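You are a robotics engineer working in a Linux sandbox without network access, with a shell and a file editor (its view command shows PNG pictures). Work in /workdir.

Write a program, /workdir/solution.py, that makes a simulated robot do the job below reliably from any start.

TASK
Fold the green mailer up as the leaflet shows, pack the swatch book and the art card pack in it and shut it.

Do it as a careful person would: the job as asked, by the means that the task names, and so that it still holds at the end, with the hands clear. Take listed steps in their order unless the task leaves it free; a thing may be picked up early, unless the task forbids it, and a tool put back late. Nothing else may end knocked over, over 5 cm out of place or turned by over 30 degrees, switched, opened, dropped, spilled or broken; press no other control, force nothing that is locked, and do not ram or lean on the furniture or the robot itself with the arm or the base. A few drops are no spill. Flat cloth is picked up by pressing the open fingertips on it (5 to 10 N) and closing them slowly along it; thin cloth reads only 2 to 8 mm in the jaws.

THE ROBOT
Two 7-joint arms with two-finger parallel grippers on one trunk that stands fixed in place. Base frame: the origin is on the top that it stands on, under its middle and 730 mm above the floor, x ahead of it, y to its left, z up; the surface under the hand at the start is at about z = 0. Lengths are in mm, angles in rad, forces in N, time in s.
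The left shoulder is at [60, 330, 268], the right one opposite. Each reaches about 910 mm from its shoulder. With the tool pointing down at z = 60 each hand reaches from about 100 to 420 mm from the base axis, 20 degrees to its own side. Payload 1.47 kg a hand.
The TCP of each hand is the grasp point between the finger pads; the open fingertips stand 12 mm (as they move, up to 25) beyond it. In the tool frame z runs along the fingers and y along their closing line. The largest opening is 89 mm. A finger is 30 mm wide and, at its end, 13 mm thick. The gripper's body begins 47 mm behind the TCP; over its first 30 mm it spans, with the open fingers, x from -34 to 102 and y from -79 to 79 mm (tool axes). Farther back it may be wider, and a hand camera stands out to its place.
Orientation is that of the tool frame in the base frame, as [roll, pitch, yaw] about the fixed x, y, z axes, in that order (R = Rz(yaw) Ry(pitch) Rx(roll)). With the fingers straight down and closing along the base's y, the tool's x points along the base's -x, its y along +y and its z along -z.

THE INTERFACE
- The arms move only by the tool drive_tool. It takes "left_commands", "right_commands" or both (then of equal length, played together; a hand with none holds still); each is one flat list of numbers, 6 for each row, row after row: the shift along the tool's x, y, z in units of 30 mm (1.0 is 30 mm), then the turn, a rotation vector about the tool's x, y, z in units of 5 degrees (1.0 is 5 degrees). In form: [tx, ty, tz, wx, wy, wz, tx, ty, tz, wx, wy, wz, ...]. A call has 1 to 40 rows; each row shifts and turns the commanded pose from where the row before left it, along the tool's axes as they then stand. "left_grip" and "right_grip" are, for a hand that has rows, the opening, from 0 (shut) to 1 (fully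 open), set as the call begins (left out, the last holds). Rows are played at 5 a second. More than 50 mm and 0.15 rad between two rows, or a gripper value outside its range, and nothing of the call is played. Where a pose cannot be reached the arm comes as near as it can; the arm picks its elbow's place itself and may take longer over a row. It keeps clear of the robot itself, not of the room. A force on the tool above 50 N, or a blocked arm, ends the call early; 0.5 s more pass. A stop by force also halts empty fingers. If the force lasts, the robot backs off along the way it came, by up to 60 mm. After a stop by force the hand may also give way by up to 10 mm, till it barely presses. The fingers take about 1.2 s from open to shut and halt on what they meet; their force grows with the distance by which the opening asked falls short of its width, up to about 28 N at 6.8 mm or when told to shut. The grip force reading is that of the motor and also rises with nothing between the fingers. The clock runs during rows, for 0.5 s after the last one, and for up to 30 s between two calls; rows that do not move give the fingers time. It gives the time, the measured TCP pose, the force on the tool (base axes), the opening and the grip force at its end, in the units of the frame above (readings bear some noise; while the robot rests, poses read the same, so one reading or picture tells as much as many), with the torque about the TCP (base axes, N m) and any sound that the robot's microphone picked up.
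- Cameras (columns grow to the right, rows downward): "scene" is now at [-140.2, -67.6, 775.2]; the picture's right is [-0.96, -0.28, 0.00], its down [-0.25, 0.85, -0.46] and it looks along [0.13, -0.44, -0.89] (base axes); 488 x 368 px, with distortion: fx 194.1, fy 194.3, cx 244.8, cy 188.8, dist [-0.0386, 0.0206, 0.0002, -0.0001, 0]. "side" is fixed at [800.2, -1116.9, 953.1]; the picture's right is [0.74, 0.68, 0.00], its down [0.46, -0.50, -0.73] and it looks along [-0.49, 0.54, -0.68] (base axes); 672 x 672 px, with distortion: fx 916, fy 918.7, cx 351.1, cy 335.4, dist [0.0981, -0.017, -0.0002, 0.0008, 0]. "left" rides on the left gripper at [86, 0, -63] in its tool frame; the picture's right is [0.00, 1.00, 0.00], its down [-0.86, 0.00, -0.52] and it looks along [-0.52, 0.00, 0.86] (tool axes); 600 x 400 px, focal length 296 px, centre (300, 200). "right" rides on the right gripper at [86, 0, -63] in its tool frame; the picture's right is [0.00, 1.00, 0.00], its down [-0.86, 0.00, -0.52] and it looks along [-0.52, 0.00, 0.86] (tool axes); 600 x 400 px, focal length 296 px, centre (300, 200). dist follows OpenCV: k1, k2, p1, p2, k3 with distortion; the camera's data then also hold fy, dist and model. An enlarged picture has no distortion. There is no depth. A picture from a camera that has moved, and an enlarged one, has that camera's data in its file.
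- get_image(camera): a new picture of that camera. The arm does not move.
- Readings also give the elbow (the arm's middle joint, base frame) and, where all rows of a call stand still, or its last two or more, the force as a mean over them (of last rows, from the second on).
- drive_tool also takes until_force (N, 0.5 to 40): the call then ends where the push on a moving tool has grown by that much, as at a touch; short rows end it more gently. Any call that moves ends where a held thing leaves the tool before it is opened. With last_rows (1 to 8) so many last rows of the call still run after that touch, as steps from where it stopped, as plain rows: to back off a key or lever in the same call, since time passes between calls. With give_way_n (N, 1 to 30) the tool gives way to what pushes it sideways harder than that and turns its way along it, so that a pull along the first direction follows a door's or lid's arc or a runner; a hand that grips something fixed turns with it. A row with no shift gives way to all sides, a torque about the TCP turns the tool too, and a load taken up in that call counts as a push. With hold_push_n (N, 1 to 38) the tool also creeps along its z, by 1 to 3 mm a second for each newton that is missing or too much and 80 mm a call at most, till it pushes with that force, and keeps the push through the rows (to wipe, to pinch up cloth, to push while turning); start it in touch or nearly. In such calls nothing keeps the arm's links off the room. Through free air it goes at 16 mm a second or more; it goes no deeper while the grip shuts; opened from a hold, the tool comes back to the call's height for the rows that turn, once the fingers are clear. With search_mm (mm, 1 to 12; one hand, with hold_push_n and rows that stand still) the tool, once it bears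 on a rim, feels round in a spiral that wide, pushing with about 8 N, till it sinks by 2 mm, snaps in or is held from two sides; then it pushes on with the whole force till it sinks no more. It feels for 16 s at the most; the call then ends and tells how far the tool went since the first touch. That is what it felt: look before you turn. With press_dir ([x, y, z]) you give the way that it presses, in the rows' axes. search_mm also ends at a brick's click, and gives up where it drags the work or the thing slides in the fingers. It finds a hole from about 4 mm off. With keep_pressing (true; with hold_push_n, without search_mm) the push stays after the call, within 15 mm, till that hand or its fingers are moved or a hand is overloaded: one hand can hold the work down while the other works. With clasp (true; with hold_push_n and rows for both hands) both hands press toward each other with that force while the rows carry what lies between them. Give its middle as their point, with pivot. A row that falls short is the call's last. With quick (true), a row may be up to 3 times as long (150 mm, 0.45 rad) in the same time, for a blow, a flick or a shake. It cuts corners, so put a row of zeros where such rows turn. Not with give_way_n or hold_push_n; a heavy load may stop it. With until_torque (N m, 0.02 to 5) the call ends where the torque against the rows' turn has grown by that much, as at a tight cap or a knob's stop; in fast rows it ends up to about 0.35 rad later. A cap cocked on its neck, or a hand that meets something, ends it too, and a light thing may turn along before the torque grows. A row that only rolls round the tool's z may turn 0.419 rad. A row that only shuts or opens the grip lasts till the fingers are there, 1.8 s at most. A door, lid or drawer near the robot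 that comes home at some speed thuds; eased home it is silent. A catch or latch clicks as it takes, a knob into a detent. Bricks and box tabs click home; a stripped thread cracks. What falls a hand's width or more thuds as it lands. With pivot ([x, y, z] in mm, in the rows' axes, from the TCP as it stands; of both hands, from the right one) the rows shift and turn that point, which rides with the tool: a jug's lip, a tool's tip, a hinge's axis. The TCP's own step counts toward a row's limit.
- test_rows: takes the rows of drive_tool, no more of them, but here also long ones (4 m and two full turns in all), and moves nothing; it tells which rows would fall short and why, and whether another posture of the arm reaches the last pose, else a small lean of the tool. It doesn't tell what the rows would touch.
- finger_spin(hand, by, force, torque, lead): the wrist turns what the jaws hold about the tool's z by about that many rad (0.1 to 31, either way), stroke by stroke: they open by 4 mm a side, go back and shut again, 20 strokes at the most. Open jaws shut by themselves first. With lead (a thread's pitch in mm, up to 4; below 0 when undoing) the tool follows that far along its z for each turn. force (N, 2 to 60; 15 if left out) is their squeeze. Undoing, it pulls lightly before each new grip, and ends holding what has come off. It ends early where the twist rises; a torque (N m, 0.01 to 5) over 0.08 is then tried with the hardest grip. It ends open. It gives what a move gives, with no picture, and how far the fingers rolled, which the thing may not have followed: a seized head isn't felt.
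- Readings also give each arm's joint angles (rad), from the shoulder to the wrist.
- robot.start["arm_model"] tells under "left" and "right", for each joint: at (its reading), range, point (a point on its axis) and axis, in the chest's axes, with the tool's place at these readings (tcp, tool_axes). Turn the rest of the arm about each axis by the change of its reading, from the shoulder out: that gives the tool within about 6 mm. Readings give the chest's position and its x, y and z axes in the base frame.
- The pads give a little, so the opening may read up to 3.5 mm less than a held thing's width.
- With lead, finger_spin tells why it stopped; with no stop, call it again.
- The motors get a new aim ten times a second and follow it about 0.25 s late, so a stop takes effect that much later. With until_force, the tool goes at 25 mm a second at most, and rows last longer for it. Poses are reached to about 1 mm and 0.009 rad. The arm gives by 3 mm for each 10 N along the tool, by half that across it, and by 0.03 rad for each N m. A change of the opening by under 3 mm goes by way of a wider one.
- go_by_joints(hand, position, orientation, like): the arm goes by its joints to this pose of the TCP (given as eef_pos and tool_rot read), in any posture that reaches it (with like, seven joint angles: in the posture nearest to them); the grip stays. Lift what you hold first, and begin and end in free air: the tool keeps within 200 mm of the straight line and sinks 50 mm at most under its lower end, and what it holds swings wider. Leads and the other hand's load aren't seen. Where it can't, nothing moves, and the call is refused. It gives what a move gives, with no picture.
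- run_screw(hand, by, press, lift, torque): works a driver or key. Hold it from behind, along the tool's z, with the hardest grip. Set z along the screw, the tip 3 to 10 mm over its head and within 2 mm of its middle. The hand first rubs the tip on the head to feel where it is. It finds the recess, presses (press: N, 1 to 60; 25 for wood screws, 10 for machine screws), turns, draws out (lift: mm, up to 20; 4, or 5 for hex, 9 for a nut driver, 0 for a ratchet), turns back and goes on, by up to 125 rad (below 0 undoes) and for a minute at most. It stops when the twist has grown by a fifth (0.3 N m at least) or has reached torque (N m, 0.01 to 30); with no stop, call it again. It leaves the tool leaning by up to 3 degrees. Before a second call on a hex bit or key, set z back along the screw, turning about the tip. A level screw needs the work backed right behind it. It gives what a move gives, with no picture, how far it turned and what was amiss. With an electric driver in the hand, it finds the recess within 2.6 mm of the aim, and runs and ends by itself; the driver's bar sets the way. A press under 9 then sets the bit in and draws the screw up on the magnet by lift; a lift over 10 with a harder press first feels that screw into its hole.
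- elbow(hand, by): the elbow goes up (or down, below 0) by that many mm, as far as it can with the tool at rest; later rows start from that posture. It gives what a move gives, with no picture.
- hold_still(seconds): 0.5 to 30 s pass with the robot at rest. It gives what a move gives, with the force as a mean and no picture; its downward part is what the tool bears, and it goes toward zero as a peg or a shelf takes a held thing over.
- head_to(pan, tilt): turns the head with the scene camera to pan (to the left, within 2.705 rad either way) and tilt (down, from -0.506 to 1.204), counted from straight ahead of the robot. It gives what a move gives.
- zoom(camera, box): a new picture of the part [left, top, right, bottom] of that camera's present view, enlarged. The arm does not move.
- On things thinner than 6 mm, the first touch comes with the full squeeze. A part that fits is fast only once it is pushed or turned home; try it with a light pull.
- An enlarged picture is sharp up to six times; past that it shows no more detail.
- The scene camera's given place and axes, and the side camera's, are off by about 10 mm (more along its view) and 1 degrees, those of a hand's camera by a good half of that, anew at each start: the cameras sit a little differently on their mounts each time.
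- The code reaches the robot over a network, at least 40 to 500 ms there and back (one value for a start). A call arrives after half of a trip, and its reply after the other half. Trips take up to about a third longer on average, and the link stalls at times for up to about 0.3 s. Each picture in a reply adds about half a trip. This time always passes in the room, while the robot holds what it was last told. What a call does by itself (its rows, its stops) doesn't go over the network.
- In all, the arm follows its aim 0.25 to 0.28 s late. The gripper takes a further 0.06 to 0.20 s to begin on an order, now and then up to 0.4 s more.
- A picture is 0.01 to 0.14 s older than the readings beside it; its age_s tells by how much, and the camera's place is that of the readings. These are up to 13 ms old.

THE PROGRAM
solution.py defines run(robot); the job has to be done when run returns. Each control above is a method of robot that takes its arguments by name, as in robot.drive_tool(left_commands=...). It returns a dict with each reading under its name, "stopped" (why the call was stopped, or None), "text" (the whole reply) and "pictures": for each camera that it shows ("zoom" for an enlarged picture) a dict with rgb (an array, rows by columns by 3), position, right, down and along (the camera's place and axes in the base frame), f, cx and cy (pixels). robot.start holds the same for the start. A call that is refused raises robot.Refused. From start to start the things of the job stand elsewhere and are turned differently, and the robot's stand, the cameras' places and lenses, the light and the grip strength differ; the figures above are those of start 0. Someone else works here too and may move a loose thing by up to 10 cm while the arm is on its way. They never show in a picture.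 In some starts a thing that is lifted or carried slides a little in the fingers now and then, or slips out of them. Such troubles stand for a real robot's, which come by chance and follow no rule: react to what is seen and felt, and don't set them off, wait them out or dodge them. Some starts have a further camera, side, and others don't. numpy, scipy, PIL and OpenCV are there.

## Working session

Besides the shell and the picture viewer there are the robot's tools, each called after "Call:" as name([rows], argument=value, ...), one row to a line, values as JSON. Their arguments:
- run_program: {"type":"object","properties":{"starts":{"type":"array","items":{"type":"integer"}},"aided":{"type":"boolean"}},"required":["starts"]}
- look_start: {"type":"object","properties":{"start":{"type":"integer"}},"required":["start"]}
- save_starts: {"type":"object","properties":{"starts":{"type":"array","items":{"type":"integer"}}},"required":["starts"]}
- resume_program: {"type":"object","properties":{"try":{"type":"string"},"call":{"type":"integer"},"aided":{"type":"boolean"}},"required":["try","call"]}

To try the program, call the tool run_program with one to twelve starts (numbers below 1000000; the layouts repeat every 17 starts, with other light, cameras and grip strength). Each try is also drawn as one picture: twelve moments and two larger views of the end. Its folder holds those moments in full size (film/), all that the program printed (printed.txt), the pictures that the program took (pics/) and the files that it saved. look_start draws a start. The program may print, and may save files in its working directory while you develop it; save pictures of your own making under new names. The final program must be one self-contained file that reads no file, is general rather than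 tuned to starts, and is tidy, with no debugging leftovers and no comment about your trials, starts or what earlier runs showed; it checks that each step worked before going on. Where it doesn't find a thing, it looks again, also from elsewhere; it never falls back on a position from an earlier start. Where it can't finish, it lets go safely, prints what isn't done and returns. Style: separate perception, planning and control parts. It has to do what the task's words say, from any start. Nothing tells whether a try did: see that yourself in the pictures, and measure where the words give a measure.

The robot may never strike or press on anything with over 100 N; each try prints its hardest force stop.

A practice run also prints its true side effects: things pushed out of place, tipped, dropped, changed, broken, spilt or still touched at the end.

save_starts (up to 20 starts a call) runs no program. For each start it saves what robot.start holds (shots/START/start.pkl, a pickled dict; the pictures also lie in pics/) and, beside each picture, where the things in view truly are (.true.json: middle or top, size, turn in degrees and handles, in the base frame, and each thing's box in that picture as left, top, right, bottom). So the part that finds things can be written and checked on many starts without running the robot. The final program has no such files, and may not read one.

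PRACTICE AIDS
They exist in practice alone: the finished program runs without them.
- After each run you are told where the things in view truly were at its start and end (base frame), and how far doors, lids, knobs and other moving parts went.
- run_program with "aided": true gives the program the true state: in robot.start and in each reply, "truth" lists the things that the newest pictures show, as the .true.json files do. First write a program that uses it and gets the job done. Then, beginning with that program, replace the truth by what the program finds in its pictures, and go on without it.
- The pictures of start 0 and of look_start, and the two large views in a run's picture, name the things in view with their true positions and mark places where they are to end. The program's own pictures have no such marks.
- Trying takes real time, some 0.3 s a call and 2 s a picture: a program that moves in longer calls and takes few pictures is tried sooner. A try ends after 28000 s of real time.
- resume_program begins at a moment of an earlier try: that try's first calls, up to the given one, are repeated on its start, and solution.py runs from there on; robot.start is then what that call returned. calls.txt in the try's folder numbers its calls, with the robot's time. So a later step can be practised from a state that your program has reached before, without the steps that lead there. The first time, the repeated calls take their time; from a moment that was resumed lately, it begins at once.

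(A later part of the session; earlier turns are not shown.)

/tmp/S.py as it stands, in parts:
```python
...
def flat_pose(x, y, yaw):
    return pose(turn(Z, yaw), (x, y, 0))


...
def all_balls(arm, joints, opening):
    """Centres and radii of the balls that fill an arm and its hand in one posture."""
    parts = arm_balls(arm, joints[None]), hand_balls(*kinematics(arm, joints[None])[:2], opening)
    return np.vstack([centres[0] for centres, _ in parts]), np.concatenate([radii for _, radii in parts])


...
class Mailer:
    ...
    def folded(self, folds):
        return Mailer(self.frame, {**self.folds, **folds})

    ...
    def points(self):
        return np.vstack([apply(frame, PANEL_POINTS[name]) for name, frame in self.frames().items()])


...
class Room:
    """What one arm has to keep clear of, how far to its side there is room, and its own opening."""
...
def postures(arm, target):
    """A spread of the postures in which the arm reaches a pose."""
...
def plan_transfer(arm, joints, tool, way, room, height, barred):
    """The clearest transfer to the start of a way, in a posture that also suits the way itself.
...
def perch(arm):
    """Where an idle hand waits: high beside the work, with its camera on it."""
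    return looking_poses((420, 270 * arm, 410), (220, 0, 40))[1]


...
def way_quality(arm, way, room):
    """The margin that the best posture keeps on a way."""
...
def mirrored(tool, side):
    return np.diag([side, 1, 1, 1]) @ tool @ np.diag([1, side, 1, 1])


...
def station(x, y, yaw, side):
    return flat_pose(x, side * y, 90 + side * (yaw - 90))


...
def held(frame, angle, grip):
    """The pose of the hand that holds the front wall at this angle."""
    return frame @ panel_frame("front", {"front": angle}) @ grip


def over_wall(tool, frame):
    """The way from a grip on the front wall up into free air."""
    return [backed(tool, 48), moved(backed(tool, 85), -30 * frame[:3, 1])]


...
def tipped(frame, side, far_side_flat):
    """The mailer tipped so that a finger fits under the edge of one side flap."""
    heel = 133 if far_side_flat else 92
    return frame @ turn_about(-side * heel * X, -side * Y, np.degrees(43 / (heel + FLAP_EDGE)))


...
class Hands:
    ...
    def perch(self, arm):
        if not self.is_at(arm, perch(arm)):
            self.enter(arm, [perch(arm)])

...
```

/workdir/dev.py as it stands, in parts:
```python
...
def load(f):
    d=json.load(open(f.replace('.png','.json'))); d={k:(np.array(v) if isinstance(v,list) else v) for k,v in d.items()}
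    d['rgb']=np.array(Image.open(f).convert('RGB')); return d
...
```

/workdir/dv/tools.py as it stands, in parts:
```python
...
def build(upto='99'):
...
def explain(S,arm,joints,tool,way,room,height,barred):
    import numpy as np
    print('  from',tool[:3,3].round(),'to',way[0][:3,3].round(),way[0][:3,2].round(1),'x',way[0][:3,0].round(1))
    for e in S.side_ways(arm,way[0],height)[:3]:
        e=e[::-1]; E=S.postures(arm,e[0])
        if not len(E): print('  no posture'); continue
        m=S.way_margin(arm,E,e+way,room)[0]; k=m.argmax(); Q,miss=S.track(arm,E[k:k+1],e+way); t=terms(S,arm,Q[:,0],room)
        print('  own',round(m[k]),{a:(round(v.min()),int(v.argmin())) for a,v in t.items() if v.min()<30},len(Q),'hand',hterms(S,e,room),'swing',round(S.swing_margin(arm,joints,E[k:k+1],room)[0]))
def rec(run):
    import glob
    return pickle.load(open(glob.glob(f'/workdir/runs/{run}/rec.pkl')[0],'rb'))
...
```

```bash
cd /workdir && cat src/50_steps.py; cat dv/aided.py
```

```text
# ======================================================================================
# Control: the steps of the job
# ======================================================================================

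class Packer:
    """Each step starts from what is seen, ends with the free hands on their perches, and looks at its result."""

    def __init__(self, robot):
        self.body = Body(robot)
        self.sight = Sight(self.body)
        self.hands = Hands(self.body, self.sight.obstacles)
        self.side, self.spoilt = 1, []

    @property
    def mailer(self):
        return self.sight.mailer

    def lay(self, strokes, side):
        return laid_out(strokes, self.mailer.frame, side)

    def at(self, tool, side):
        return self.mailer.frame @ mirrored(tool, side)

    def review(self, folds=None, frame=None, drift=6):
        """Perches the free hands and looks, with these folds and this place expected."""
        self.sight.expect(folds or {}, frame)
        for arm in sorted(ARM_NAME, key=lambda arm: arm * self.body.tool(arm)[1, 3]):
            if arm != self.hands.holder:
                self.hands.perch(arm)
        self.sight.observe(drift)
        if self.hands.holder:
            self.hands.learn_hold(self.mailer.frame)

    def recover(self):
        """After trouble: frees both hands and looks at how things stand."""
        body, hands = self.body, self.hands
        for arm in sorted(ARM_NAME, key=lambda arm: arm == hands.holder):
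            if ITEM_SIZE[1] - 6 < body.opening(arm) < ITEM_SIZE[1] + 4 and body.read(arm, "finger_force") > 5:
                with suppress(Trouble):
                    body.touch(arm, (20 - body.tool(arm)[2, 3]) * Z, 4)
            if body.tool(arm)[2, 3] < 280:
                hands.withdraw(arm)
        if self.mailer:
            self.review(drift=40)

    def demand(self, fold, low, high=180):
        if not low <= self.mailer.folds[fold] <= high:
            raise Trouble(f"the {fold} panel stands at {self.mailer.folds[fold]:.0f} degrees")

    # ---- making room -----------------------------------------------------------------

    def survey(self):
        for arm in sorted(ARM_NAME, key=lambda arm: abs(self.body.tool(arm)[1, 3])):
            self.hands.perch(arm)
        self.sight.survey()

    def make_room(self):
        self.side, moves = plan_parking(self.mailer, self.sight.items)
        for name, spot in moves:
            self.carry_item(name, [spot, spot @ flat_pose(0, 0, 180)], into_box=False)

    def centre_blank(self):
        for _ in range(25):
            if is_at_station(self.mailer):
                return
            arm, way, frame = self.hands.best_way(drag_options(self.mailer.frame, self.sight.item_points()))
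            self.hands.enter(arm, way, 0)
            if self.hands.land(arm, way[1]):
                self.body.shift(arm, -2 * Z)
                self.body.shift(arm, (way[2] - way[1])[:3, 3], step=12)
            self.hands.lift_off(arm)
            self.review(frame=frame, drift=40)
        raise Trouble("the blank does not follow the fingers")

    # ---- the long walls --------------------------------------------------------------

    def raise_front_wall(self):
        hands, body = self.hands, self.body
        side = arm = 1 if self.mailer.yaw > 90 else -1
        seat, spot = self.at(at_front_edge(7), side), self.at(BASE_PRESS, side)
        hands.enter(-arm, [moved(spot, 60 * Z), spot] + lifted_off(-arm, spot), 0)
        hands.enter(arm, [moved(seat, 70 * Z), seat] + whole_way(self.lay(front_lift(), side)), 0)
        hands.land(arm, seat, 2, depth=2)
        level = (body.tool(arm)[2, 3] - seat[2, 3]) * Z
        hands.press(-arm, spot, 32)
        inward = self.mailer.frame[:3, 1]
        for gap in (-3, -6, -9, -12):
            body.move(arm, moved(self.at(at_front_edge(gap), side), level), 3)
            if -body.force(arm) @ inward > 4:
                break
        else:
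            raise Trouble("the finger did not meet the edge of the front wall")
        felt = (body.tool(arm) - self.at(at_front_edge(0), side))[:3, 3] @ inward * inward
        hands.play(arm, laid_out(front_lift(), moved(self.mailer.frame, level + felt), side))
        hands.lift_off(-arm)
        self.review({"front": 76})
        self.demand("front", 62)

    def crease_back_wall(self):
        hands, side = self.hands, self.side
        goal = station(*SWING_STATION, side)
        hands.take_wall(-side, self.mailer, SWING_GRIP, whole_way(laid_out(base_swing(SWING_GRIP), goal, side)))
        hands.carry(goal, 90)
        self.review({"front": 90}, goal)
        spot = self.at(BACK_PRESS, side)
        up, halfway, down = self.lay(base_swing(mirrored(hands.grip, side)), side)
        hands.enter(side, [moved(spot, 60 * Z), spot] + whole_way(self.lay(off_back_wall(), side)), 0)
        hands.press(side, spot, 20)
        hands.play(-side, [up, halfway])
        hands.play(side, self.lay(off_back_wall(), side))
        hands.play(-side, [down])
        hands.leave_wall()
        self.review({"front": 43, "back": 31}, hands.place @ flat_pose(0, 16, 0), drift=10)
        self.demand("back", 18)

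    def stand_walls(self):
        hands, side = self.hands, self.side
        spot = self.at(FLAP_PRESS, side)
        hands.enter(-side, low_approach(-side, spot), 0)
        self.body.move(-side, low_approach(-side, spot)[:3])
        hands.press(-side, spot, 28)
        if self.mailer.folds["back"] < 76:
            easy, hard, out = (self.lay(part, side) for part in back_push(self.mailer.folds))
            hands.enter(side, whole_way(easy + hard + out), 0)
            hands.play(side, easy)
            for tool in whole_way(hard):
                self.body.move(side, tool, 4)
                if self.body.force(side)[2] > 33:
                    break
            hands.play(side, out)
            self.sight.expect({"back": 85})
        hands.work(side, self.lay(front_push(self.mailer.folds["front"]), side))
        self.body.move(-side, low_approach(-side, spot)[2::-1])
        self.review({"front": 76}, drift=10)
        self.demand("back", 73)
        self.demand("front", 66)

    # ---- the sides -------------------------------------------------------------------

    def hold_at(self, place, side, wall=88):
        """Has the hand opposite to a side hold the mailer at a station."""
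        hands, goal = self.hands, station(*place, side)
        if hands.holder == side:
            self.put_down(MAIN_STATION, side)
        if hands.holder is None:
            rolling = station(*SIDE_STATION, side)
            ahead = [held(frame, angle, mirrored(HOLDING_GRIP, side)) for frame, angle in (
                (goal, wall), (goal, 80), (rolling, 88), (tipped(rolling, side, True), 88), (rolling, 88),
                (station(*MAIN_STATION, side), 88))]
            hands.take_wall(-side, self.mailer, HOLDING_GRIP, ahead)
        elif apart(hands.place, goal) < 6 and hands.wall == wall:
            return
        hands.carry(goal, wall)
        self.review({"front": wall}, goal)

    def put_down(self, place, side):
        goal = station(*place, side)
        self.hands.carry(goal, 87)
        self.hands.leave_wall()
        self.review({"front": 84}, goal)

    def is_locked(self, side):
        return self.mailer.folds[sided("outer", side)] > 75

    def fold_ears(self, side):
        hands, first = self.hands, not self.is_locked(-side)
        back_ear, front_ear = sided("back ear", side), sided("front ear", side)
        self.hold_at(EAR_STATION, side, 104 if first else 86)
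        wall = 80 if first else 84
        back, front = self.lay(back_ear_push(), side), self.lay(front_ear_push(wall), side)
        hands.enter(side, whole_way(back + front), 0)
        hands.play(side, back)
        hands.carry(hands.place, wall)
        hands.play(side, front)
        hands.carry(hands.place, 88)
        self.review({"front": 88, back_ear: 89, front_ear: 89})
        self.demand(back_ear, 72)
        self.demand(front_ear, 72)

    def raise_flap(self, side):
        hands = self.hands
        self.hold_at(SIDE_STATION, side)
        beside, under, lift = (self.lay(part, side) for part in flap_lift())
        place = hands.place
        hands.enter(side, whole_way(beside + under + lift), 0)
        hands.play(side, beside)
        hands.carry(tipped(place, side, not self.is_locked(-side)))
        hands.play(side, under)
        hands.carry(place)
        hands.play(side, lift)
        self.review({sided("outer", side): 40})
        self.demand(sided("outer", side), 22)

    def roll_side(self, side):
        hands, clicks = self.hands, self.body.clicks
        self.hold_at(SIDE_STATION, side)
        as_left = {sided(name, 1): self.mailer.folds[sided(name, side)] for name in SIDE_PANELS}
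        strokes = self.lay(([] if self.is_locked(-side) else back_nudge()) + side_roll(as_left), side)
        rim = self.at(RIM_PRESS, side)
        hands.enter(side, whole_way(strokes) + [rim], strokes[0].opening)
        hands.play(side, strokes)
        hands.land(side, rim)
        hands.bear_down(side, 28, 5)
        self.body.move(side, moved(rim, 60 * Z))
        locked = self.body.clicks >= clicks + 2
        self.review({sided(name, side): a for name, a in zip(SIDE_PANELS, (90, 88, 92) if locked else (48, 33, 68))})
        self.demand(sided("outer", side), 78)
        if not locked:
            raise Trouble("the tabs did not click into their slots")

    # ---- the things ------------------------------------------------------------------

    def pick_up(self, name, grasp, later):
        """Looks at the thing again on the way down, and closes the fingers on it."""
        body, sight, arm = self.body, self.sight, grasp.arm
        self.hands.enter(arm, low_approach(arm, grasp.pick(sight.items[name])) + later, PICK_OPENING)
        for stage in (slice(1, 3), slice(2, 4)):
            sight.look_at_item(name, arm)
            body.move(arm, low_approach(arm, grasp.pick(sight.items[name]))[stage], opening=PICK_OPENING)
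        body.grip(arm, 0)
        if abs(body.opening(arm) - ITEM_SIZE[1]) > 6:
            raise Trouble(f"the fingers did not close on the {name}")

    def set_down(self, arm, tool, play):
        """Lowers the held thing till it stands, and opens the fingers by `play`."""
        self.body.move(arm, [raised(tool, self.body.aim[arm][2, 3]), moved(tool, 8 * Z)], 12, loaded=True)
        self.body.touch(arm, -12 * Z, 4)
        self.body.grip(arm, ITEM_SIZE[1] + play)

    def carry_item(self, name, goals, into_box):
        body, sight = self.body, self.sight
        grasp, goal = plan_carrying(sight.items[name], goals, into_box, sight.obstacles(name),
                                    self.hands.quality, self.spoilt)
        arm, put = grasp.arm, goal @ grasp.holding()
        self.spoilt.append(grasp)
        self.pick_up(name, grasp, carrying_way(grasp.pick(sight.items[name]), put, into_box)
                     + [put] + way_off(arm, put, into_box))
        try:
            body.move(arm, carrying_way(body.aim[arm], put, into_box), 20, loaded=True)
            put = goal @ sight.look_at_held(name, arm, grasp.holding())
            self.set_down(arm, put, 5 if into_box else 14)
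        finally:
            under = body.tool(arm) @ inv(grasp.holding())
            sight.items[name] = flat_pose(*under[:2, 3], bearing(under[:3, 0]))
        body.move(arm, way_off(arm, put, into_box))
        sight.look_at_item(name, arm)
        self.hands.perch(arm)
        self.spoilt.clear()

    def pack(self, name, side):
        if self.hands.holder:
            self.put_down(MAIN_STATION, side)
        self.carry_item(name, [place_in_box(self.mailer.frame, side)], into_box=True)
        self.sight.packed[name] = inv(self.mailer.frame) @ self.sight.items.pop(name)
        self.review()

    # ---- the lid ---------------------------------------------------------------------

    def fold_tuck(self, side):
        self.hold_at(LID_STATION, side, 87)
        self.hands.work(side, self.lay(tuck_roll(self.mailer.folds), side))
        self.review({"tuck": 63})
        self.demand("tuck", 50)

    def fold_wing(self, side):
        self.hold_at(LID_STATION, side, 87)
        self.hands.work(side, self.lay(wing_fold(self.mailer.folds, 18), side))
        self.review({sided("wing", side): 91})
        self.demand(sided("wing", side), 84)

    def shut_lid(self, side):
        if self.hands.holder:
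            self.put_down(SHUT_STATION, side)
        self.hands.work(side, self.lay(lid_shutting(self.mailer.folds), side))
        self.review({"back": 90, "lid": 82, "tuck": 90}, drift=15)
        self.demand("lid", 74)

    def press_lid(self, side):
        spot = self.at(LID_PRESS, side)
        self.hands.enter(side, [moved(spot, 60 * Z), spot] + lifted_off(side, spot), 0)
        self.body.move(side, moved(spot, 30 * Z))
        self.body.touch(side, -40 * Z, 5)
        self.hands.bear_down(side, 25, 10)
        self.body.call("hold_still", seconds=5)
        self.body.shift(side, 14 * Z, step=0.7)
        self.hands.lift_off(side, 60)
        self.review({"lid": 88})
        self.demand("lid", 85)

    def steps(self):
        yield "find the mailer and the things", self.survey
        yield "put the things aside", self.make_room
        yield "bring the blank before the robot", self.centre_blank
        yield "raise the front wall", self.raise_front_wall
        yield "crease the back wall", self.crease_back_wall
        yield "stand the long walls up", self.stand_walls
        side = self.side
        for each in (side, -side):
            yield f"fold the {ARM_NAME[each]} ears in", partial(self.fold_ears, each)
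            yield f"raise the {ARM_NAME[each]} side flap", partial(self.raise_flap, each)
            yield f"roll the {ARM_NAME[each]} side in", partial(self.roll_side, each)
        for name, each in zip(ITEMS, (1, -1)):
            yield f"pack the {name}", partial(self.pack, name, each)
        yield "fold the tuck flap", partial(self.fold_tuck, side)
        for each in (side, -side):
            yield f"fold the {ARM_NAME[each]} wing", partial(self.fold_wing, each)
        yield "shut the lid", partial(self.shut_lid, side)
        yield "press the lid home", partial(self.press_lid, side)


import pickle, time, base64
TN={'front wall':'front','back wall':'back','lid':'lid','tuck flap':'tuck'}
for _a,_n in(('right','left'),('left','right')):
    TN.update({_a+' front ear':'front ear '+_n,_a+' back ear':'back ear '+_n,_a+' lid wing':'wing '+_n,_a+' outer wall':'outer '+_n,_a+' wall top':'top '+_n,_a+' inner wall':'inner '+_n})
def true_frame(tr):
    m=tr['green mailer']; a0=np.radians(m['yaw']); A=[(0,0)];B=[m['centre'][:2]]
    for n,l in {'front wall':(0,-54),'back wall':(0,54),'left outer wall':(-88.3,0),'right outer wall':(88.3,0)}.items():
        if n in tr: A.append(l);B.append(tr[n]['pivot'][:2])
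    for s,n in((-1,'left'),(1,'right')):
        if all(abs(tr.get(n+k,{'now':9})['now'])<3 for k in(' outer wall',' wall top',' inner wall')):
            A+=[(s*186.05,0),(s*156.1,0),(s*149.3,0)];B+=[tr[n+' inner wall']['centre'][:2],tr[n+' inner wall']['pivot'][:2],tr[n+' wall top']['pivot'][:2]]
    A=np.array(A,float);B=np.array(B,float); a,bb=A-A.mean(0),B-B.mean(0); k=2500
    th=np.degrees(np.arctan2((a[:,0]*bb[:,1]-a[:,1]*bb[:,0]).sum()+k*np.sin(a0),(a*bb).sum()+k*np.cos(a0)))
    return flat_pose(*(B.mean(0)-turn(Z,th)[:2,:2]@A.mean(0)),th)
def short(n): return ''.join(w[0] for w in n.split()) if ' ' in n else n[:2]
def show(m): return f"({m.centre[0]:.0f},{m.centre[1]:.0f},{m.yaw:.0f}) "+' '.join(f"{short(n)}{a:.0f}" for n,a in m.folds.items() if abs(a)>2)
class Rec:
    """wraps the robot: counts calls, keeps truth and pictures"""
    def __init__(s,robot):
        s.r=robot; s.start=robot.start; s.Refused=robot.Refused; s.n=0; s.truth={}; s.fresh={}; s.V=[]; s.log=[]; s.hard=0; s.step=''; s.T={}
    def __getattr__(s,name):
        def f(**kw):
            s.n+=1; t0=time.time(); rep=getattr(s.r,name)(**kw); s.T[name]=s.T.get(name,0)+time.time()-t0
            if rep.get('pictures') and 'truth' in rep:
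                t=rep['truth']; t=t['things'] if isinstance(t,dict) else t
                t={x['name'].replace('green mailer ',''):x for x in t}; s.truth.update(t); s.fresh.update(t)
            if name in('drive_tool','go_by_joints'):
                s.hard=max(s.hard,*(norm(rep[a+'_ft_force']) for a in('left','right')))
                a='left' if 'left_commands' in kw or kw.get('hand')=='left' else 'right'
                s.log.append(f"{s.n} {s.step[:14]} {name[:5]} {a[0]} p{np.round(rep[a+'_eef_pos']).astype(int).tolist()} w{rep[a+'_width']:.0f} F{np.round(rep['left_ft_force']).astype(int).tolist()}{np.round(rep['right_ft_force']).astype(int).tolist()} {(rep['stopped'] or '')[:60]} {' '.join(l for l in rep['text'].splitlines() if l.startswith('heard') or 'short' in l)[:150]}")
            return rep
        return f
def recording(robot):
    R=Rec(robot); p=Packer(R); b=p.body; raw=b.view; R.events=[]
    def view(camera,picture):
        pic=dict(picture); pic['rgb']=cv2.imencode('.png',np.asarray(pic['rgb'],np.uint8))[1]
        R.V.append(dict(camera=camera,picture=pic,reading={k:v for k,v in b.reading.items() if k not in('pictures','text','truth')},call=R.n)); return raw(camera,picture)
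    b.view=view
    def event(kind,first,**kw):
        sg=p.sight
        R.events.append(dict(kind=kind,step=R.step,views=list(range(first,len(R.V))),truth=dict(R.truth),fresh=list(R.fresh),holder=p.hands.holder,call=R.n,
            guess=sg.mailer and (sg.mailer.frame,dict(sg.mailer.folds)),changed=set(sg.changed),items=dict(sg.items),packed=dict(sg.packed),mounts={k:v.copy() for k,v in b.mounts.items()},**kw)); R.fresh={}
    R.event=event
    return R,p
def true_item(t): return flat_pose(*t['centre'][:2],t['yaw'])
def true_mailer(tr): return Mailer(true_frame(tr),{TN[n]:t['now'] for n,t in tr.items() if n in TN})
def aid(R,p):
    sg,b=p.sight,p.body
    def take(fresh):
        tm=true_mailer({n:R.truth[n] for n in fresh if n in R.truth} if 'green mailer' in fresh else R.truth)
        sg.mailer=Mailer(tm.frame,{**(sg.mailer.folds if sg.mailer else dict.fromkeys(FOLDS,0.)),**tm.folds}); sg.changed=set()
    def survey():
        k=len(R.V)
        for pan,y in((0.9,480),(-0.9,-480),(0.0,0)): b.turn_head(pan); b.zoom('scene',np.array([160.,y,0]),330)
        for c in('left','right'): b.look(c)
        for arm in(1,-1):
            if all(n in R.truth for n in ITEMS): break
            p.hands.enter(-arm,[looking_poses((310,-300*arm,340),(150,-570*arm,0))[1]]); b.look(ARM_NAME[-arm]); p.hands.perch(-arm)
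        fresh=list(R.fresh); R.event('survey',k); take(fresh); sg.items={n:true_item(R.truth[n]) for n in ITEMS}
    def observe(drift):
        k=len(R.V); sg.mailer_views(); fresh=list(R.fresh); R.event('observe',k,drift=drift); take(fresh)
    def look_at_item(name,arm):
        k=len(R.V); b.look(ARM_NAME[arm]); fresh=list(R.fresh); R.event('item',k,name=name,arm=arm)
        if name in fresh:
            f=true_item(R.truth[name]); old=sg.items[name]
            sg.items[name]=f if f[:3,0]@old[:3,0]>0 else f@flat_pose(0,0,180)
    def look_at_held(name,arm,holding):
        k=len(R.V); b.look(ARM_NAME[arm]); R.event('held',k,name=name,arm=arm,holding=holding); return holding
    sg.survey,sg.observe,sg.look_at_item,sg.look_at_held=survey,observe,look_at_item,look_at_held
def get_state(p):
    sg,h,b=p.sight,p.hands,p.body
    return dict(m=sg.mailer and (sg.mailer.frame,sg.mailer.folds),items=sg.items,packed=sg.packed,side=p.side,h=(h.holder,h.grip,h.place),aim=b.aim,mounts=b.mounts,pan=b.head_pan,
        extra={k:v for k,v in vars(sg).items() if k not in('body','mailer','items','packed') and not callable(v)})
def set_state(p,s):
    sg,h,b=p.sight,p.hands,p.body
    sg.mailer=s['m'] and Mailer(*s['m']); sg.items,sg.packed,p.side=s['items'],s['packed'],s['side']; h.holder,h.grip,h.place=s['h']; b.mounts.update(s['mounts']); b.head_pan=s['pan']; vars(sg).update(s['extra'])
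    for a in(1,-1):
        if norm((b.aim[a]-s['aim'][a])[:3,3])<4: b.aim[a]=s['aim'][a]
TRACE=('roll',); RESUME=None; TRIES=2; AID=True; STOP='zz'
def run(robot):
    R,p=recording(robot); t0=time.time(); states={}; first=0
    if AID: aid(R,p)
    play=p.hands.play
    def traced(arm,strokes):
        for k,s in enumerate(strokes):
            play(arm,[s])
            if any(t in R.step for t in TRACE) and (k%2==1 or k<4):
                R.fresh={}
                for c in('scene','left','right'): R.get_image(camera=c)
                R.log.append('   true '+' '.join(f"{short(TN[n])}{t['now']:.0f}" for n,t in R.fresh.items() if n in TN and abs(t['now'])>2))
    p.hands.play=traced
    if RESUME: first,R.n,st=pickle.loads(base64.b64decode(RESUME)); set_state(p,st)
    try:
        for k,(name,f) in enumerate(p.steps()):
            if k<first: continue
            states[k]=pickle.dumps((k,R.n,get_state(p))); R.step=name
            for attempt in range(TRIES):
                R.hard=0; n0=R.n; err=''
                try:
                    if attempt: p.recover()
                    f()
                except Trouble as e: err='TROUBLE '+str(e)[:90]
                R.log.append(f"== {k} @{n0} {name[:22]} F{R.hard:.0f} {show(p.mailer) if p.mailer else ''} {err}")
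                if not err: break
                print(k,err); k0=len(R.V)
                for c in('scene','left','right'): p.body.zoom(c,p.mailer.centre+30*Z,220)
                R.event('fail',k0)
                if R.truth: R.log.append('== true '+show(true_mailer(R.truth)))
            if err or name.startswith(STOP): break
        else: print('DONE',show(p.mailer))
    finally:
        pickle.dump(dict(V=R.V,events=R.events,states=states),open('rec.pkl','wb')); open('log.txt','w').write('\n'.join(R.log)+'\n'); print(f'{time.time()-t0:.0f}s {R.n} calls',{k:round(v) for k,v in R.T.items()})
```

```bash
cd /workdir && cat dv/tools.py; cat dv/dry.py; cat dv/res.py; cat lg; ls dv; ls runs | tail -40; df -h /workdir | tail -1; nproc; free -g
```

```text
import sys, glob, pickle, json, time
sys.path.insert(0,'/workdir')
from PIL import Image
def build(upto='99'):
    g={}
    import types
    m=types.ModuleType('S'); sys.modules['S']=m
    src=''.join(open(f).read() for f in sorted(glob.glob('/workdir/src/*.py')) if f.split('/')[-1][:2]<=upto)
    open('/tmp/S.py','w').write(src)
    exec(compile(src,'/tmp/S.py','exec'),m.__dict__)
    import numpy as np; np.set_printoptions(precision=2,suppress=True,linewidth=200)
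    m.BARE_ROOM=m.Room(np.array([-900*m.Z]),np.ones(1),np.array([-900*m.Z]),465,0)
    return m
def start(k): return pickle.load(open(f'/workdir/shots/{k}/start.pkl','rb'))
def sheet(ims,cols,w=None,out='/workdir/v/m.png'):
    import numpy as np, cv2
    if w: ims=[cv2.resize(i,(w,int(i.shape[0]*w/i.shape[1])),interpolation=cv2.INTER_AREA if w<i.shape[1] else cv2.INTER_CUBIC) for i in ims]
    ims=[np.dstack([i]*3) if i.ndim==2 else i for i in ims]
    H=max(i.shape[0] for i in ims); W=max(i.shape[1] for i in ims); R=-(-len(ims)//cols)
    S=np.zeros((R*H,cols*W,3),np.uint8)
    for k,i in enumerate(ims): S[k//cols*H:k//cols*H+i.shape[0],k%cols*W:k%cols*W+i.shape[1]]=i
    Image.fromarray(S).save(out)
class Fake:
    def __init__(s,r): s.start=r
def views(S,f):
    out=[]; b=None
    for v in pickle.load(open(f,'rb')):
        b=b or S.Body(Fake(v['reading'])); b.reading=v['reading']; out.append(b.view(v['camera'],v['picture']))
    return out
def draw(S,v,m=None,mask=True):
    import numpy as np, cv2
    im=v.rgb.astype(np.uint8).copy()
    if mask:
        for M,col in(((v.robot_depth<1e4),(255,0,255)),(v.green>S.GREEN,(255,255,0))):
            cv2.drawContours(im,cv2.findContours(M.astype(np.uint8),cv2.RETR_LIST,cv2.CHAIN_APPROX_NONE)[0],-1,col,1)
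    if m is not None:
        for n,F in m.frames().items():
            cv2.polylines(im,[np.round(v.project(S.facing(v,F,S.PANELS[n].outline)[0])*16).astype(np.int32)],True,(255,0,0),1,cv2.LINE_AA,4)
    return im
def truth0(k):
    T={}
    for f in glob.glob(f'/workdir/shots/{k%17}/pics/*.true.json'):
        d=json.load(open(f))
        for t in (d if isinstance(d,list) else d.get('things',d)): T[t['name']]=t
    return T
def surveys(): return sorted(glob.glob('/workdir/runs/06[78]_*/views.pkl'))
def num(f): return int(f.split('_start')[1].split('/')[0])
def terms(S,arm,q,room):
    import numpy as np
    _,tcp,_,P=S.kinematics(arm,q); c,r=S.arm_balls(arm,q); a,s,u=(P[:,3]*[1,arm,1]).T
    return dict(quad=2*(np.hypot(np.maximum(c[...,0]+60,0),np.maximum(465-abs(c[...,1]),0))-r).min(1),ez=u-380,lim=300*np.minimum(q-S.JOINT_LOW,S.JOINT_HIGH-q).min(1)-12,q6=200*q[:,5],
      mast=S.capsule_gap(c,r,S.MAST),col=S.capsule_gap(c[:,-10:],r[-10:],[S.column(-arm)]),stand=2*S.stand_gap(c,r,room),q4=300*(3.06-q[:,3]),own=1.5*((np.linalg.norm(c[:,:2,None]-c[:,None,18:],axis=3)-r[:2,None]-r[18:]).min((1,2))-44),other=2*S.ball_gap(c[:,:-2],r[:-2],room.other_centres,room.other_radii)-26)
def hterms(S,way,room):
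    import numpy as np
    P=np.array(S.subdivided(way,30,0.2)); c,r=S.hand_balls(P[:,:3,:3],P[:,:3,3],room.opening)
    return {k:round(v.min()) for k,v in dict(mast=S.capsule_gap(c,r,S.MAST+[S.column(1),S.column(-1)]),stand=S.stand_gap(c,r,room),floor=(c[...,2]-r).min(1)-25,things=S.ball_gap(c,r,room.things,0),other=S.ball_gap(c,r,room.other_centres,room.other_radii)).items() if v.min()<30}
def explain(S,arm,joints,tool,way,room,height,barred):
    import numpy as np
    print('  from',tool[:3,3].round(),'to',way[0][:3,3].round(),way[0][:3,2].round(1),'x',way[0][:3,0].round(1))
    for e in S.side_ways(arm,way[0],height)[:3]:
        e=e[::-1]; E=S.postures(arm,e[0])
        if not len(E): print('  no posture'); continue
        m=S.way_margin(arm,E,e+way,room)[0]; k=m.argmax(); Q,miss=S.track(arm,E[k:k+1],e+way); t=terms(S,arm,Q[:,0],room)
        print('  own',round(m[k]),{a:(round(v.min()),int(v.argmin())) for a,v in t.items() if v.min()<30},len(Q),'hand',hterms(S,e,room),'swing',round(S.swing_margin(arm,joints,E[k:k+1],room)[0]))
def rec(run):
    import glob
    return pickle.load(open(glob.glob(f'/workdir/runs/{run}/rec.pkl')[0],'rb'))
def rviews(S,R,idx,mounts=None):
    import cv2
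    out=[]; b=None
    for i in idx:
        v=R['V'][i]; b=b or S.Body(Fake(v['reading'])); b.reading=v['reading']
        if mounts is not None: b.mounts=mounts
        out.append(b.view(v['camera'],{**v['picture'],'rgb':cv2.imdecode(v['picture']['rgb'],1)}))
    return out
"""kinematic dry run: python3 dv/dry.py layouts... ; env SET='NAME=val;..'"""
import sys,os; sys.path.insert(0,'/workdir/dv')
from tools import *
import numpy as np
S=build('59'); exec(os.environ.get('SET',''),S.__dict__)
from scipy.spatial.transform import Rotation as Rot
class Dry:
    class Refused(Exception): pass
    def __init__(s,k):
        s.start={a:b for a,b in start(k).items() if a!='pictures'}; s.r=dict(s.start); s.m={}; s.why={}; s.n=0
    def put(s,arm,q):
        n=S.ARM_NAME[arm]; ax,p,_,pts=S.kinematics(arm,q[None]); s.r[n+'_joint angles']=q.tolist(); s.r[n+'_eef_pos']=p[0].tolist(); s.r[n+'_tool_rot']=Rot.from_matrix(ax[0]).as_euler('xyz').tolist()
        b=s.p.body; b.reading=s.r; room=S.Room(*b.balls(-arm),np.zeros((1,3))-500,900,b.opening(arm)); T=S.pose(ax[0],p[0])
        C=S.apply(T,np.vstack([S.block_corners(x) for x in S.hand_blocks(room.opening)])); c,r=S.arm_balls(arm,q[None])
        O=S.apply(S.inv(b.tool(-arm)),C)
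        for k,v in dict(leaf=min(S.stand_gap(C[None],np.zeros(len(C)),room)[0],S.stand_gap(c,r,room)[0]),arm=S.arm_margin(arm,q[None],room)[0],mast=S.capsule_gap(C[None],0,S.MAST+[S.column(1),S.column(-1)])[0],
            other=min(S.block_distance(O,S.hand_blocks(b.opening(-arm))).min(),S.ball_gap(C[None],0,room.other_centres[:-10],room.other_radii[:-10])[0]),wide=465-max(abs(C[:,1]).max(),(abs(c[0,:,1])+r).max())).items():
            if v<s.m.get(k,999):
                s.m[k]=v; s.why[k]=f"{n[0]}{p[0].round().astype(int).tolist()}".replace(' ','')+(min(terms(S,arm,q[None],room).items(),key=lambda t:t[1][0])[0] +str(q.round(1)).replace('  ',' ') if k=='arm' else '')
    def rep(s,stopped=None,text=''): s.n+=1; return {**s.r,'stopped':stopped,'text':text}
    def drive_tool(s,until_force=None,**kw):
        for arm,n in S.ARM_NAME.items():
            if n+'_commands' not in kw: continue
            if n+'_grip' in kw: s.r[n+'_width']=max(kw[n+'_grip']*89,s.inhand)
            P=s.p.body.aim[arm].copy(); q=np.array(s.r[n+'_joint angles']); rows=np.reshape(kw[n+'_commands'],(-1,6))
            if until_force: rows=rows[:len(rows)*6//11+1]
            for r in rows:
                P=P@S.pose(Rot.from_rotvec(np.radians(r[3:]*5)).as_matrix(),r[:3]*30); q,left=S.converge(arm,q[None],P,3); q=q[0]
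                if np.abs(r).max()>0: s.put(arm,q)
            f=-s.p.mailer.frame[:3,1]*5 if s.p.mailer else np.zeros(3); s.r[n+'_ft_force']=[f[0],f[1],30]
        return s.rep('as was asked' if until_force else None,'heard: click, click')
    inhand=3
    def go_by_joints(s,hand,position,orientation,like):
        arm=1 if hand=='left' else -1; q0=np.array(s.r[hand+'_joint angles'])
        for t in np.linspace(0,1,9)[1:]: s.put(arm,q0+t*(np.array(like)-q0))
        return s.rep()
    def hold_still(s,seconds): return s.rep()
def dry(k,only=None):
    R=Dry(k); p=R.p=S.Packer(R); T=truth0(k); sg=p.sight; out=[]
    def survey():
        f=lambda t:S.flat_pose(*t['centre'][:2],t['yaw'])
        sg.mailer=S.Mailer(f(T['green mailer'])); sg.items={n:f(T[n]) for n in S.ITEMS}
    def look(name,arm): R.inhand=3 if R.r[S.ARM_NAME[arm]+'_width']<70 and R.inhand>3 else 52
    sg.survey=survey; sg.observe=lambda drift:None; sg.look_at_item=look; sg.look_at_held=lambda n,a,g:g; p.search=lambda *a:None; p.calibrate=lambda:None
    raw=S.plan_transfer.raw if hasattr(S.plan_transfer,'raw') else S.plan_transfer
    def pt(*a,**kw):
        t=raw(*a,**kw)
        if sys._getframe(2).f_code.co_name=='quality': return t
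        if t.margin<float(os.environ.get('EX',-999)): print(k,R.step,a[0],round(t.margin)); explain(S,*a); sys.stdout.flush()
        R.m['plan']=min(R.m.get('plan',999),t.margin); return t
    pt.raw=raw; S.plan_transfer=pt
    for name,f in p.steps():
        R.m={}; R.step=name; t=time.time(); err=''
        try: f()
        except S.Trouble as e: err='TROUBLE '+str(e)
        bad=' '.join(f"{a}={b:.0f}{R.why.get(a,'') if WHY else ''}" for a,b in R.m.items() if b<LIM)
        if (bad or err) and not name.startswith('find'): out.append(f"{k:2} {name[:24]:24} {bad} {err}".replace("'",''))
        if err or name.startswith(STOP): break
    return out+[f'{k:2} side {p.side} calls {R.n}']
WHY=os.environ.get('WHY','1')=='1'; LIM=float(os.environ.get('LIM',5)); STOP=os.environ.get('STOP','zz')
if __name__=='__main__':
    from multiprocessing import Pool
    with Pool(os.cpu_count()) as P:
        for o in P.map(dry,[int(a) for a in sys.argv[1:]] or range(17)): print('\n'.join(o))
"""python3 dv/res.py RUN STEP [extra files] -> builds solution.py that resumes at that step; prints call number"""
import sys,pickle,base64,os,glob
d=glob.glob(f'/workdir/runs/{sys.argv[1]}*')[0]; s=pickle.load(open(d+'/rec.pkl','rb'))['states'][int(sys.argv[2])]
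open('/tmp/res.py','w').write(f"RESUME={base64.b64encode(s)!r}\n"+os.environ.get('SET','')+'\n')
os.system('cd /workdir; sh mk dv/aided.py /tmp/res.py '+' '.join(sys.argv[3:])); print(d,'call',pickle.loads(s)[1])
for d in $(ls -d runs/$1*); do echo $d; grep "^==" $d/log.txt | cut -c4-${2:-200}; done
aided.py
drag.py
dry.py
job_reach.py
job_survey.py
reach.py
res.py
sub.py
tools.py
x_drag.py
066_start6
067_start15
068_start17
068_start18
068_start19
068_start20
068_start21
068_start22
068_start23
068_start24
068_start25
068_start26
069_start6
070_start6
071_start0
071_start15
071_start5
071_start6
072_start6
073_start0
073_start15
073_start5
073_start6
074_start0
074_start15
074_start3
074_start4
074_start5
074_start6
075_start0
075_start4
075_start5
075_start6
076_start0
076_start15
076_start5
076_start6
076_start7
077_start6
078_start6
/dev/vda        252G  2.2G   79G   3% /
2
               total        used        free      shared  buff/cache   available
Mem:               3           0           3           0           0           3
Swap:              0           0           0
```

```bash
cd /workdir && export OMP_NUM_THREADS=1 OPENBLAS_NUM_THREADS=1 && cat > /tmp/a.py <<'E'
import sys; sys.path.insert(0,'/workdir/dv')
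from tools import *
S=build('59')
import glob
for f in sorted(glob.glob('/workdir/runs/*/rec.pkl')):
    R=pickle.load(open(f,'rb'))
    from collections import Counter
    print(f.split('/')[-2],len(R['V']),dict(Counter(e['kind'] for e in R['events'])),R['events'][-1]['step'] if R['events'] else '')
R=rec('076_start6')
for i,e in enumerate(R['events']): print(i,e['kind'],e['step'],[(R['V'][k]['camera']) for k in e['views']],e.get('drift',''),e['holder'],sorted(e['changed']))
E
python3 /tmp/a.py
```

```text
069_start6 30 {'survey': 1, 'item': 6, 'held': 2, 'observe': 4, 'fail': 1} crease the back wall
070_start6 8 {'observe': 1, 'fail': 1} crease the back wall
071_start0 13 {'survey': 1, 'item': 2, 'fail': 1} put the things aside
071_start15 19 {'survey': 1, 'item': 3, 'held': 1, 'observe': 1, 'fail': 1} bring the blank before the robot
071_start5 33 {'survey': 1, 'item': 6, 'held': 2, 'observe': 5, 'fail': 1} stand the long walls up
071_start6 30 {'survey': 1, 'item': 6, 'held': 2, 'observe': 4, 'fail': 1} stand the long walls up
073_start0 18 {'survey': 1, 'fail': 2, 'observe': 1} put the things aside
073_start15 18 {'survey': 1, 'fail': 2, 'observe': 1} put the things aside
073_start5 45 {'survey': 1, 'item': 6, 'held': 2, 'observe': 7, 'fail': 3} fold the left ears in
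073_start6 50 {'survey': 1, 'item': 3, 'held': 1, 'observe': 9, 'fail': 4} fold the right ears in
074_start0 14 {'survey': 1, 'fail': 2} put the things aside
074_start15 41 {'survey': 1, 'item': 3, 'held': 1, 'observe': 7, 'fail': 2} raise the front wall
074_start3 52 {'survey': 1, 'item': 3, 'held': 1, 'observe': 13, 'fail': 2} roll the left side in
074_start4 24 {'survey': 1, 'item': 3, 'held': 1, 'observe': 2, 'fail': 2} raise the front wall
074_start5 50 {'survey': 1, 'item': 6, 'held': 2, 'observe': 11, 'fail': 2} roll the left side in
074_start6 46 {'survey': 1, 'item': 3, 'held': 1, 'observe': 11, 'fail': 2} roll the right side in
075_start0 18 {'survey': 1, 'fail': 2, 'observe': 1} put the things aside
075_start4 51 {'survey': 1, 'item': 3, 'held': 1, 'observe': 11, 'fail': 2} bring the blank before the robot
075_start5 60 {'survey': 1, 'item': 6, 'held': 2, 'observe': 15, 'fail': 2} roll the right side in
075_start6 47 {'survey': 1, 'item': 3, 'held': 1, 'observe': 12, 'fail': 2} roll the right side in
076_start0 22 {'survey': 1, 'item': 4, 'fail': 2, 'observe': 1} put the things aside
076_start15 82 {'survey': 1, 'item': 3, 'held': 1, 'observe': 21, 'fail': 2} fold the right ears in
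076_start5 140 {'survey': 1, 'item': 12, 'held': 4, 'observe': 43, 'fail': 1} press the lid home
076_start6 97 {'survey': 1, 'item': 9, 'held': 3, 'observe': 31} press the lid home
076_start7 50 {'survey': 1, 'item': 3, 'held': 1, 'observe': 11, 'fail': 2} fold the left ears in
0 survey find the mailer and the things ['scene', 'scene', 'scene', 'scene', 'scene', 'scene', 'left', 'right']  None []
1 item put the things aside ['right']  None []
2 item put the things aside ['right']  None []
3 held put the things aside ['right']  None []
4 item put the things aside ['right']  None []
5 observe bring the blank before the robot ['scene', 'left', 'right'] 40 None []
6 observe bring the blank before the robot ['scene', 'left', 'right'] 40 None []
7 observe bring the blank before the robot ['scene', 'left', 'right'] 40 None []
8 observe bring the blank before the robot ['scene', 'left', 'right'] 40 None []
9 observe raise the front wall ['scene', 'left', 'right'] 6 None ['front']
10 observe crease the back wall ['scene', 'right'] 6 1 ['front']
11 observe crease the back wall ['scene', 'left', 'right'] 10 None ['back', 'front']
12 observe stand the long walls up ['scene', 'left', 'right'] 10 None ['back', 'front']
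13 observe fold the right ears in ['scene', 'right'] 6 1 ['front']
14 observe fold the right ears in ['scene', 'right'] 6 1 ['back ear right', 'front', 'front ear right']
15 observe raise the right side flap ['scene', 'right'] 6 1 ['front']
16 observe raise the right side flap ['scene', 'right'] 6 1 ['outer right']
17 observe roll the right side in ['scene', 'right'] 6 1 ['inner right', 'outer right', 'top right']
18 observe fold the left ears in ['scene', 'left', 'right'] 6 None ['front']
19 observe fold the left ears in ['scene', 'left'] 6 -1 ['front']
20 observe fold the left ears in ['scene', 'left'] 6 -1 ['back ear left', 'front', 'front ear left']
21 observe raise the left side flap ['scene', 'left'] 6 -1 ['front']
22 observe raise the left side flap ['scene', 'left'] 6 -1 ['outer left']
23 observe roll the left side in ['scene', 'left'] 6 -1 ['inner left', 'outer left', 'top left']
24 observe pack the swatch book ['scene', 'left', 'right'] 6 None ['front']
25 item pack the swatch book ['right']  None []
26 item pack the swatch book ['right']  None []
27 held pack the swatch book ['right']  None []
28 item pack the swatch book ['right']  None []
29 observe pack the swatch book ['scene', 'left', 'right'] 6 None []
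30 item pack the art card pack ['left']  None []
31 item pack the art card pack ['left']  None []
32 held pack the art card pack ['left']  None []
33 item pack the art card pack ['left']  None []
34 observe pack the art card pack ['scene', 'left', 'right'] 6 None []
35 observe fold the tuck flap ['scene', 'right'] 6 1 ['front']
36 observe fold the tuck flap ['scene', 'right'] 6 1 ['tuck']
37 observe fold the right wing ['scene', 'right'] 6 1 ['wing right']
38 observe fold the left wing ['scene', 'left', 'right'] 6 None ['front']
39 observe fold the left wing ['scene', 'left'] 6 -1 ['front']
40 observe fold the left wing ['scene', 'left'] 6 -1 ['wing left']
41 observe shut the lid ['scene', 'left', 'right'] 6 None ['front']
42 observe shut the lid ['scene', 'left', 'right'] 15 None ['back', 'lid', 'tuck']
43 observe press the lid home ['scene', 'left', 'right'] 6 None ['lid']
```

```bash
cd /workdir && export OMP_NUM_THREADS=1 OPENBLAS_NUM_THREADS=1 && cat > /tmp/a.py <<'E'
import sys; sys.path.insert(0,'/workdir/dv')
from tools import *
import numpy as np
S=build('59')
for side in (1,):
  for (x,y,yaw) in ((259,-121,90),(262,-125,87),(255,-118,94),(268,-130,90),(264,-120,90)):
    for first in (side,-side):
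        arm=-first; m=S.Mailer(S.flat_pose(x,y,yaw)).folded({'front':70,'back':85})
        goal=S.station(*S.EAR_STATION,first); rolling=S.station(*S.SIDE_STATION,first)
        grip=S.mirrored(S.HOLDING_GRIP,first)
        ahead=[S.held(f,a,grip) for f,a in((goal,104),(goal,80),(rolling,88),(S.tipped(rolling,first,True),88),(rolling,88),(S.station(*S.MAIN_STATION,first),88))]
        tool=S.held(m.frame,79,grip); way=S.over_wall(tool,m.frame)[::-1]+[tool]+ahead
        P=S.perch(arm); q=S.postures(arm,P); q=q[np.argmin(np.abs(q[:,2]))]
        Q=S.postures(-arm,S.perch(-arm)); Q=Q[np.argmin(np.abs(Q[:,2]))]
        room=S.Room(*S.all_balls(-arm,Q,89),m.points(),465,50)
        t=S.plan_transfer(arm,q,P,way,room,130,())
        print((x,y,yaw),first,round(S.way_quality(arm,way,room)),round(t.margin),tool[:3,3].round())
E
python3 /tmp/a.py
```

```text
(259, -121, 90) 1 -21 -30 [ 322. -172.   49.]
(259, -121, 90) -1 -21 -33 [322. -70.  49.]
(262, -125, 87) 1 -21 -30 [ 322. -179.   49.]
(262, -125, 87) -1 -21 -33 [328. -77.  49.]
(255, -118, 94) 1 -21 -28 [ 322. -164.   49.]
(255, -118, 94) -1 -21 -33 [314. -63.  49.]
(268, -130, 90) 1 -21 -24 [ 331. -181.   49.]
(268, -130, 90) -1 -21 -28 [331. -79.  49.]
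(264, -120, 90) 1 -21 -29 [ 327. -171.   49.]
(264, -120, 90) -1 -21 -29 [327. -69.  49.]
```

```bash
cd /workdir && export OMP_NUM_THREADS=1 OPENBLAS_NUM_THREADS=1 && cat > /tmp/a.py <<'E'
import sys; sys.path.insert(0,'/workdir/dv')
from tools import *
import numpy as np
S=build('59')
for (x,y,yaw) in ((259,-121,90),(235,0,90)):
    for first in (1,-1):
        arm=-first; m=S.Mailer(S.flat_pose(x,y,yaw)).folded({'front':70,'back':85})
        goal=S.station(*S.EAR_STATION,first); rolling=S.station(*S.SIDE_STATION,first)
        grip=S.mirrored(S.HOLDING_GRIP,first)
        ahead=[S.held(f,a,grip) for f,a in((goal,104),(goal,80),(rolling,88),(S.tipped(rolling,first,True),88),(rolling,88),(S.station(*S.MAIN_STATION,first),88))]
        tool=S.held(m.frame,79,grip); way=S.over_wall(tool,m.frame)[::-1]+[tool]+ahead
        P=S.perch(arm); q=S.postures(arm,P); q=q[np.argmin(np.abs(q[:,2]))]
        Q=S.postures(-arm,S.perch(-arm)); Q=Q[np.argmin(np.abs(Q[:,2]))]
        room=S.Room(*S.all_balls(-arm,Q,89),m.points(),465,50)
        print((x,y),first,[w[:3,3].round().tolist() for w in way])
        for n in range(3,len(way)+1): print('   ',n,round(S.way_quality(arm,way[:n],room)),end='')
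        print()
        explain(S,arm,q,P,way,room,130,())
E
python3 /tmp/a.py
```

```text
(259, -121) 1 [[368.0, -182.0, 132.0], [331.0, -178.0, 96.0], [322.0, -172.0, 49.0], [227.0, -41.0, 48.0], [243.0, -54.0, 49.0], [255.0, -92.0, 50.0], [253.0, -98.0, 59.0], [255.0, -92.0, 50.0], [291.0, -51.0, 50.0]]
    3 24    4 -17    5 -17    6 -17    7 -21    8 -21    9 -21
  from [ 359. -188.  381.] to [ 368. -182.  132.] [-0.2  0.1 -1. ] x [-0.  -1.  -0.1]
  own -21 {'ez': (7, 11), 'lim': (23, 11), 'stand': (-21, 11)} 22 hand {'stand': 21} swing -11
  own -21 {'ez': (7, 12), 'lim': (23, 12), 'stand': (-21, 12)} 23 hand {'stand': 21} swing -11
  own -21 {'ez': (25, 13), 'lim': (23, 13), 'stand': (-21, 13)} 24 hand {'stand': 21} swing -33
(259, -121) -1 [[368.0, -60.0, 132.0], [331.0, -64.0, 96.0], [322.0, -70.0, 49.0], [227.0, 41.0, 48.0], [243.0, 54.0, 49.0], [255.0, 92.0, 50.0], [253.0, 98.0, 59.0], [255.0, 92.0, 50.0], [291.0, 51.0, 50.0]]
    3 24    4 0    5 -10    6 -10    7 -21    8 -21    9 -21
  from [359. 188. 381.] to [368. -60. 132.] [-0.2 -0.1 -1. ] x [-0.   1.  -0.1]
  own -21 {'lim': (23, 11), 'mast': (30, 10), 'stand': (-21, 11)} 22 hand {'stand': 21} swing -9
  own -21 {'lim': (23, 12), 'mast': (30, 11), 'stand': (-21, 12)} 23 hand {'stand': 21} swing -9
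  own -21 {'lim': (23, 13), 'stand': (-21, 13)} 24 hand {'stand': 21} swing -13
(235, 0) 1 [[344.0, -61.0, 132.0], [307.0, -57.0, 96.0], [298.0, -51.0, 49.0], [227.0, -41.0, 48.0], [243.0, -54.0, 49.0], [255.0, -92.0, 50.0], [253.0, -98.0, 59.0], [255.0, -92.0, 50.0], [291.0, -51.0, 50.0]]
    3 43    4 -11    5 -21    6 -21    7 -21    8 -21    9 -21
  from [ 359. -188.  381.] to [344. -61. 132.] [-0.2  0.1 -1. ] x [-0.  -1.  -0.1]
  own -21 {'ez': (11, 11), 'lim': (23, 11), 'stand': (-21, 11)} 22 hand {} swing 3
  own -21 {'ez': (11, 12), 'lim': (23, 12), 'stand': (-21, 12)} 23 hand {} swing 3
  own -21 {'ez': (21, 13), 'lim': (23, 13), 'stand': (-21, 13)} 24 hand {} swing -22
(235, 0) -1 [[344.0, 61.0, 132.0], [307.0, 57.0, 96.0], [298.0, 51.0, 49.0], [227.0, 41.0, 48.0], [243.0, 54.0, 49.0], [255.0, 92.0, 50.0], [253.0, 98.0, 59.0], [255.0, 92.0, 50.0], [291.0, 51.0, 50.0]]
    3 43    4 -11    5 -21    6 -21    7 -21    8 -21    9 -21
  from [359. 188. 381.] to [344.  61. 132.] [-0.2 -0.1 -1. ] x [-0.   1.  -0.1]
  own -21 {'ez': (11, 11), 'lim': (23, 11), 'stand': (-21, 11)} 22 hand {} swing 3
  own -21 {'ez': (11, 12), 'lim': (23, 12), 'stand': (-21, 12)} 23 hand {} swing 3
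  own -21 {'ez': (21, 13), 'lim': (23, 13), 'stand': (-21, 13)} 24 hand {} swing -22
```

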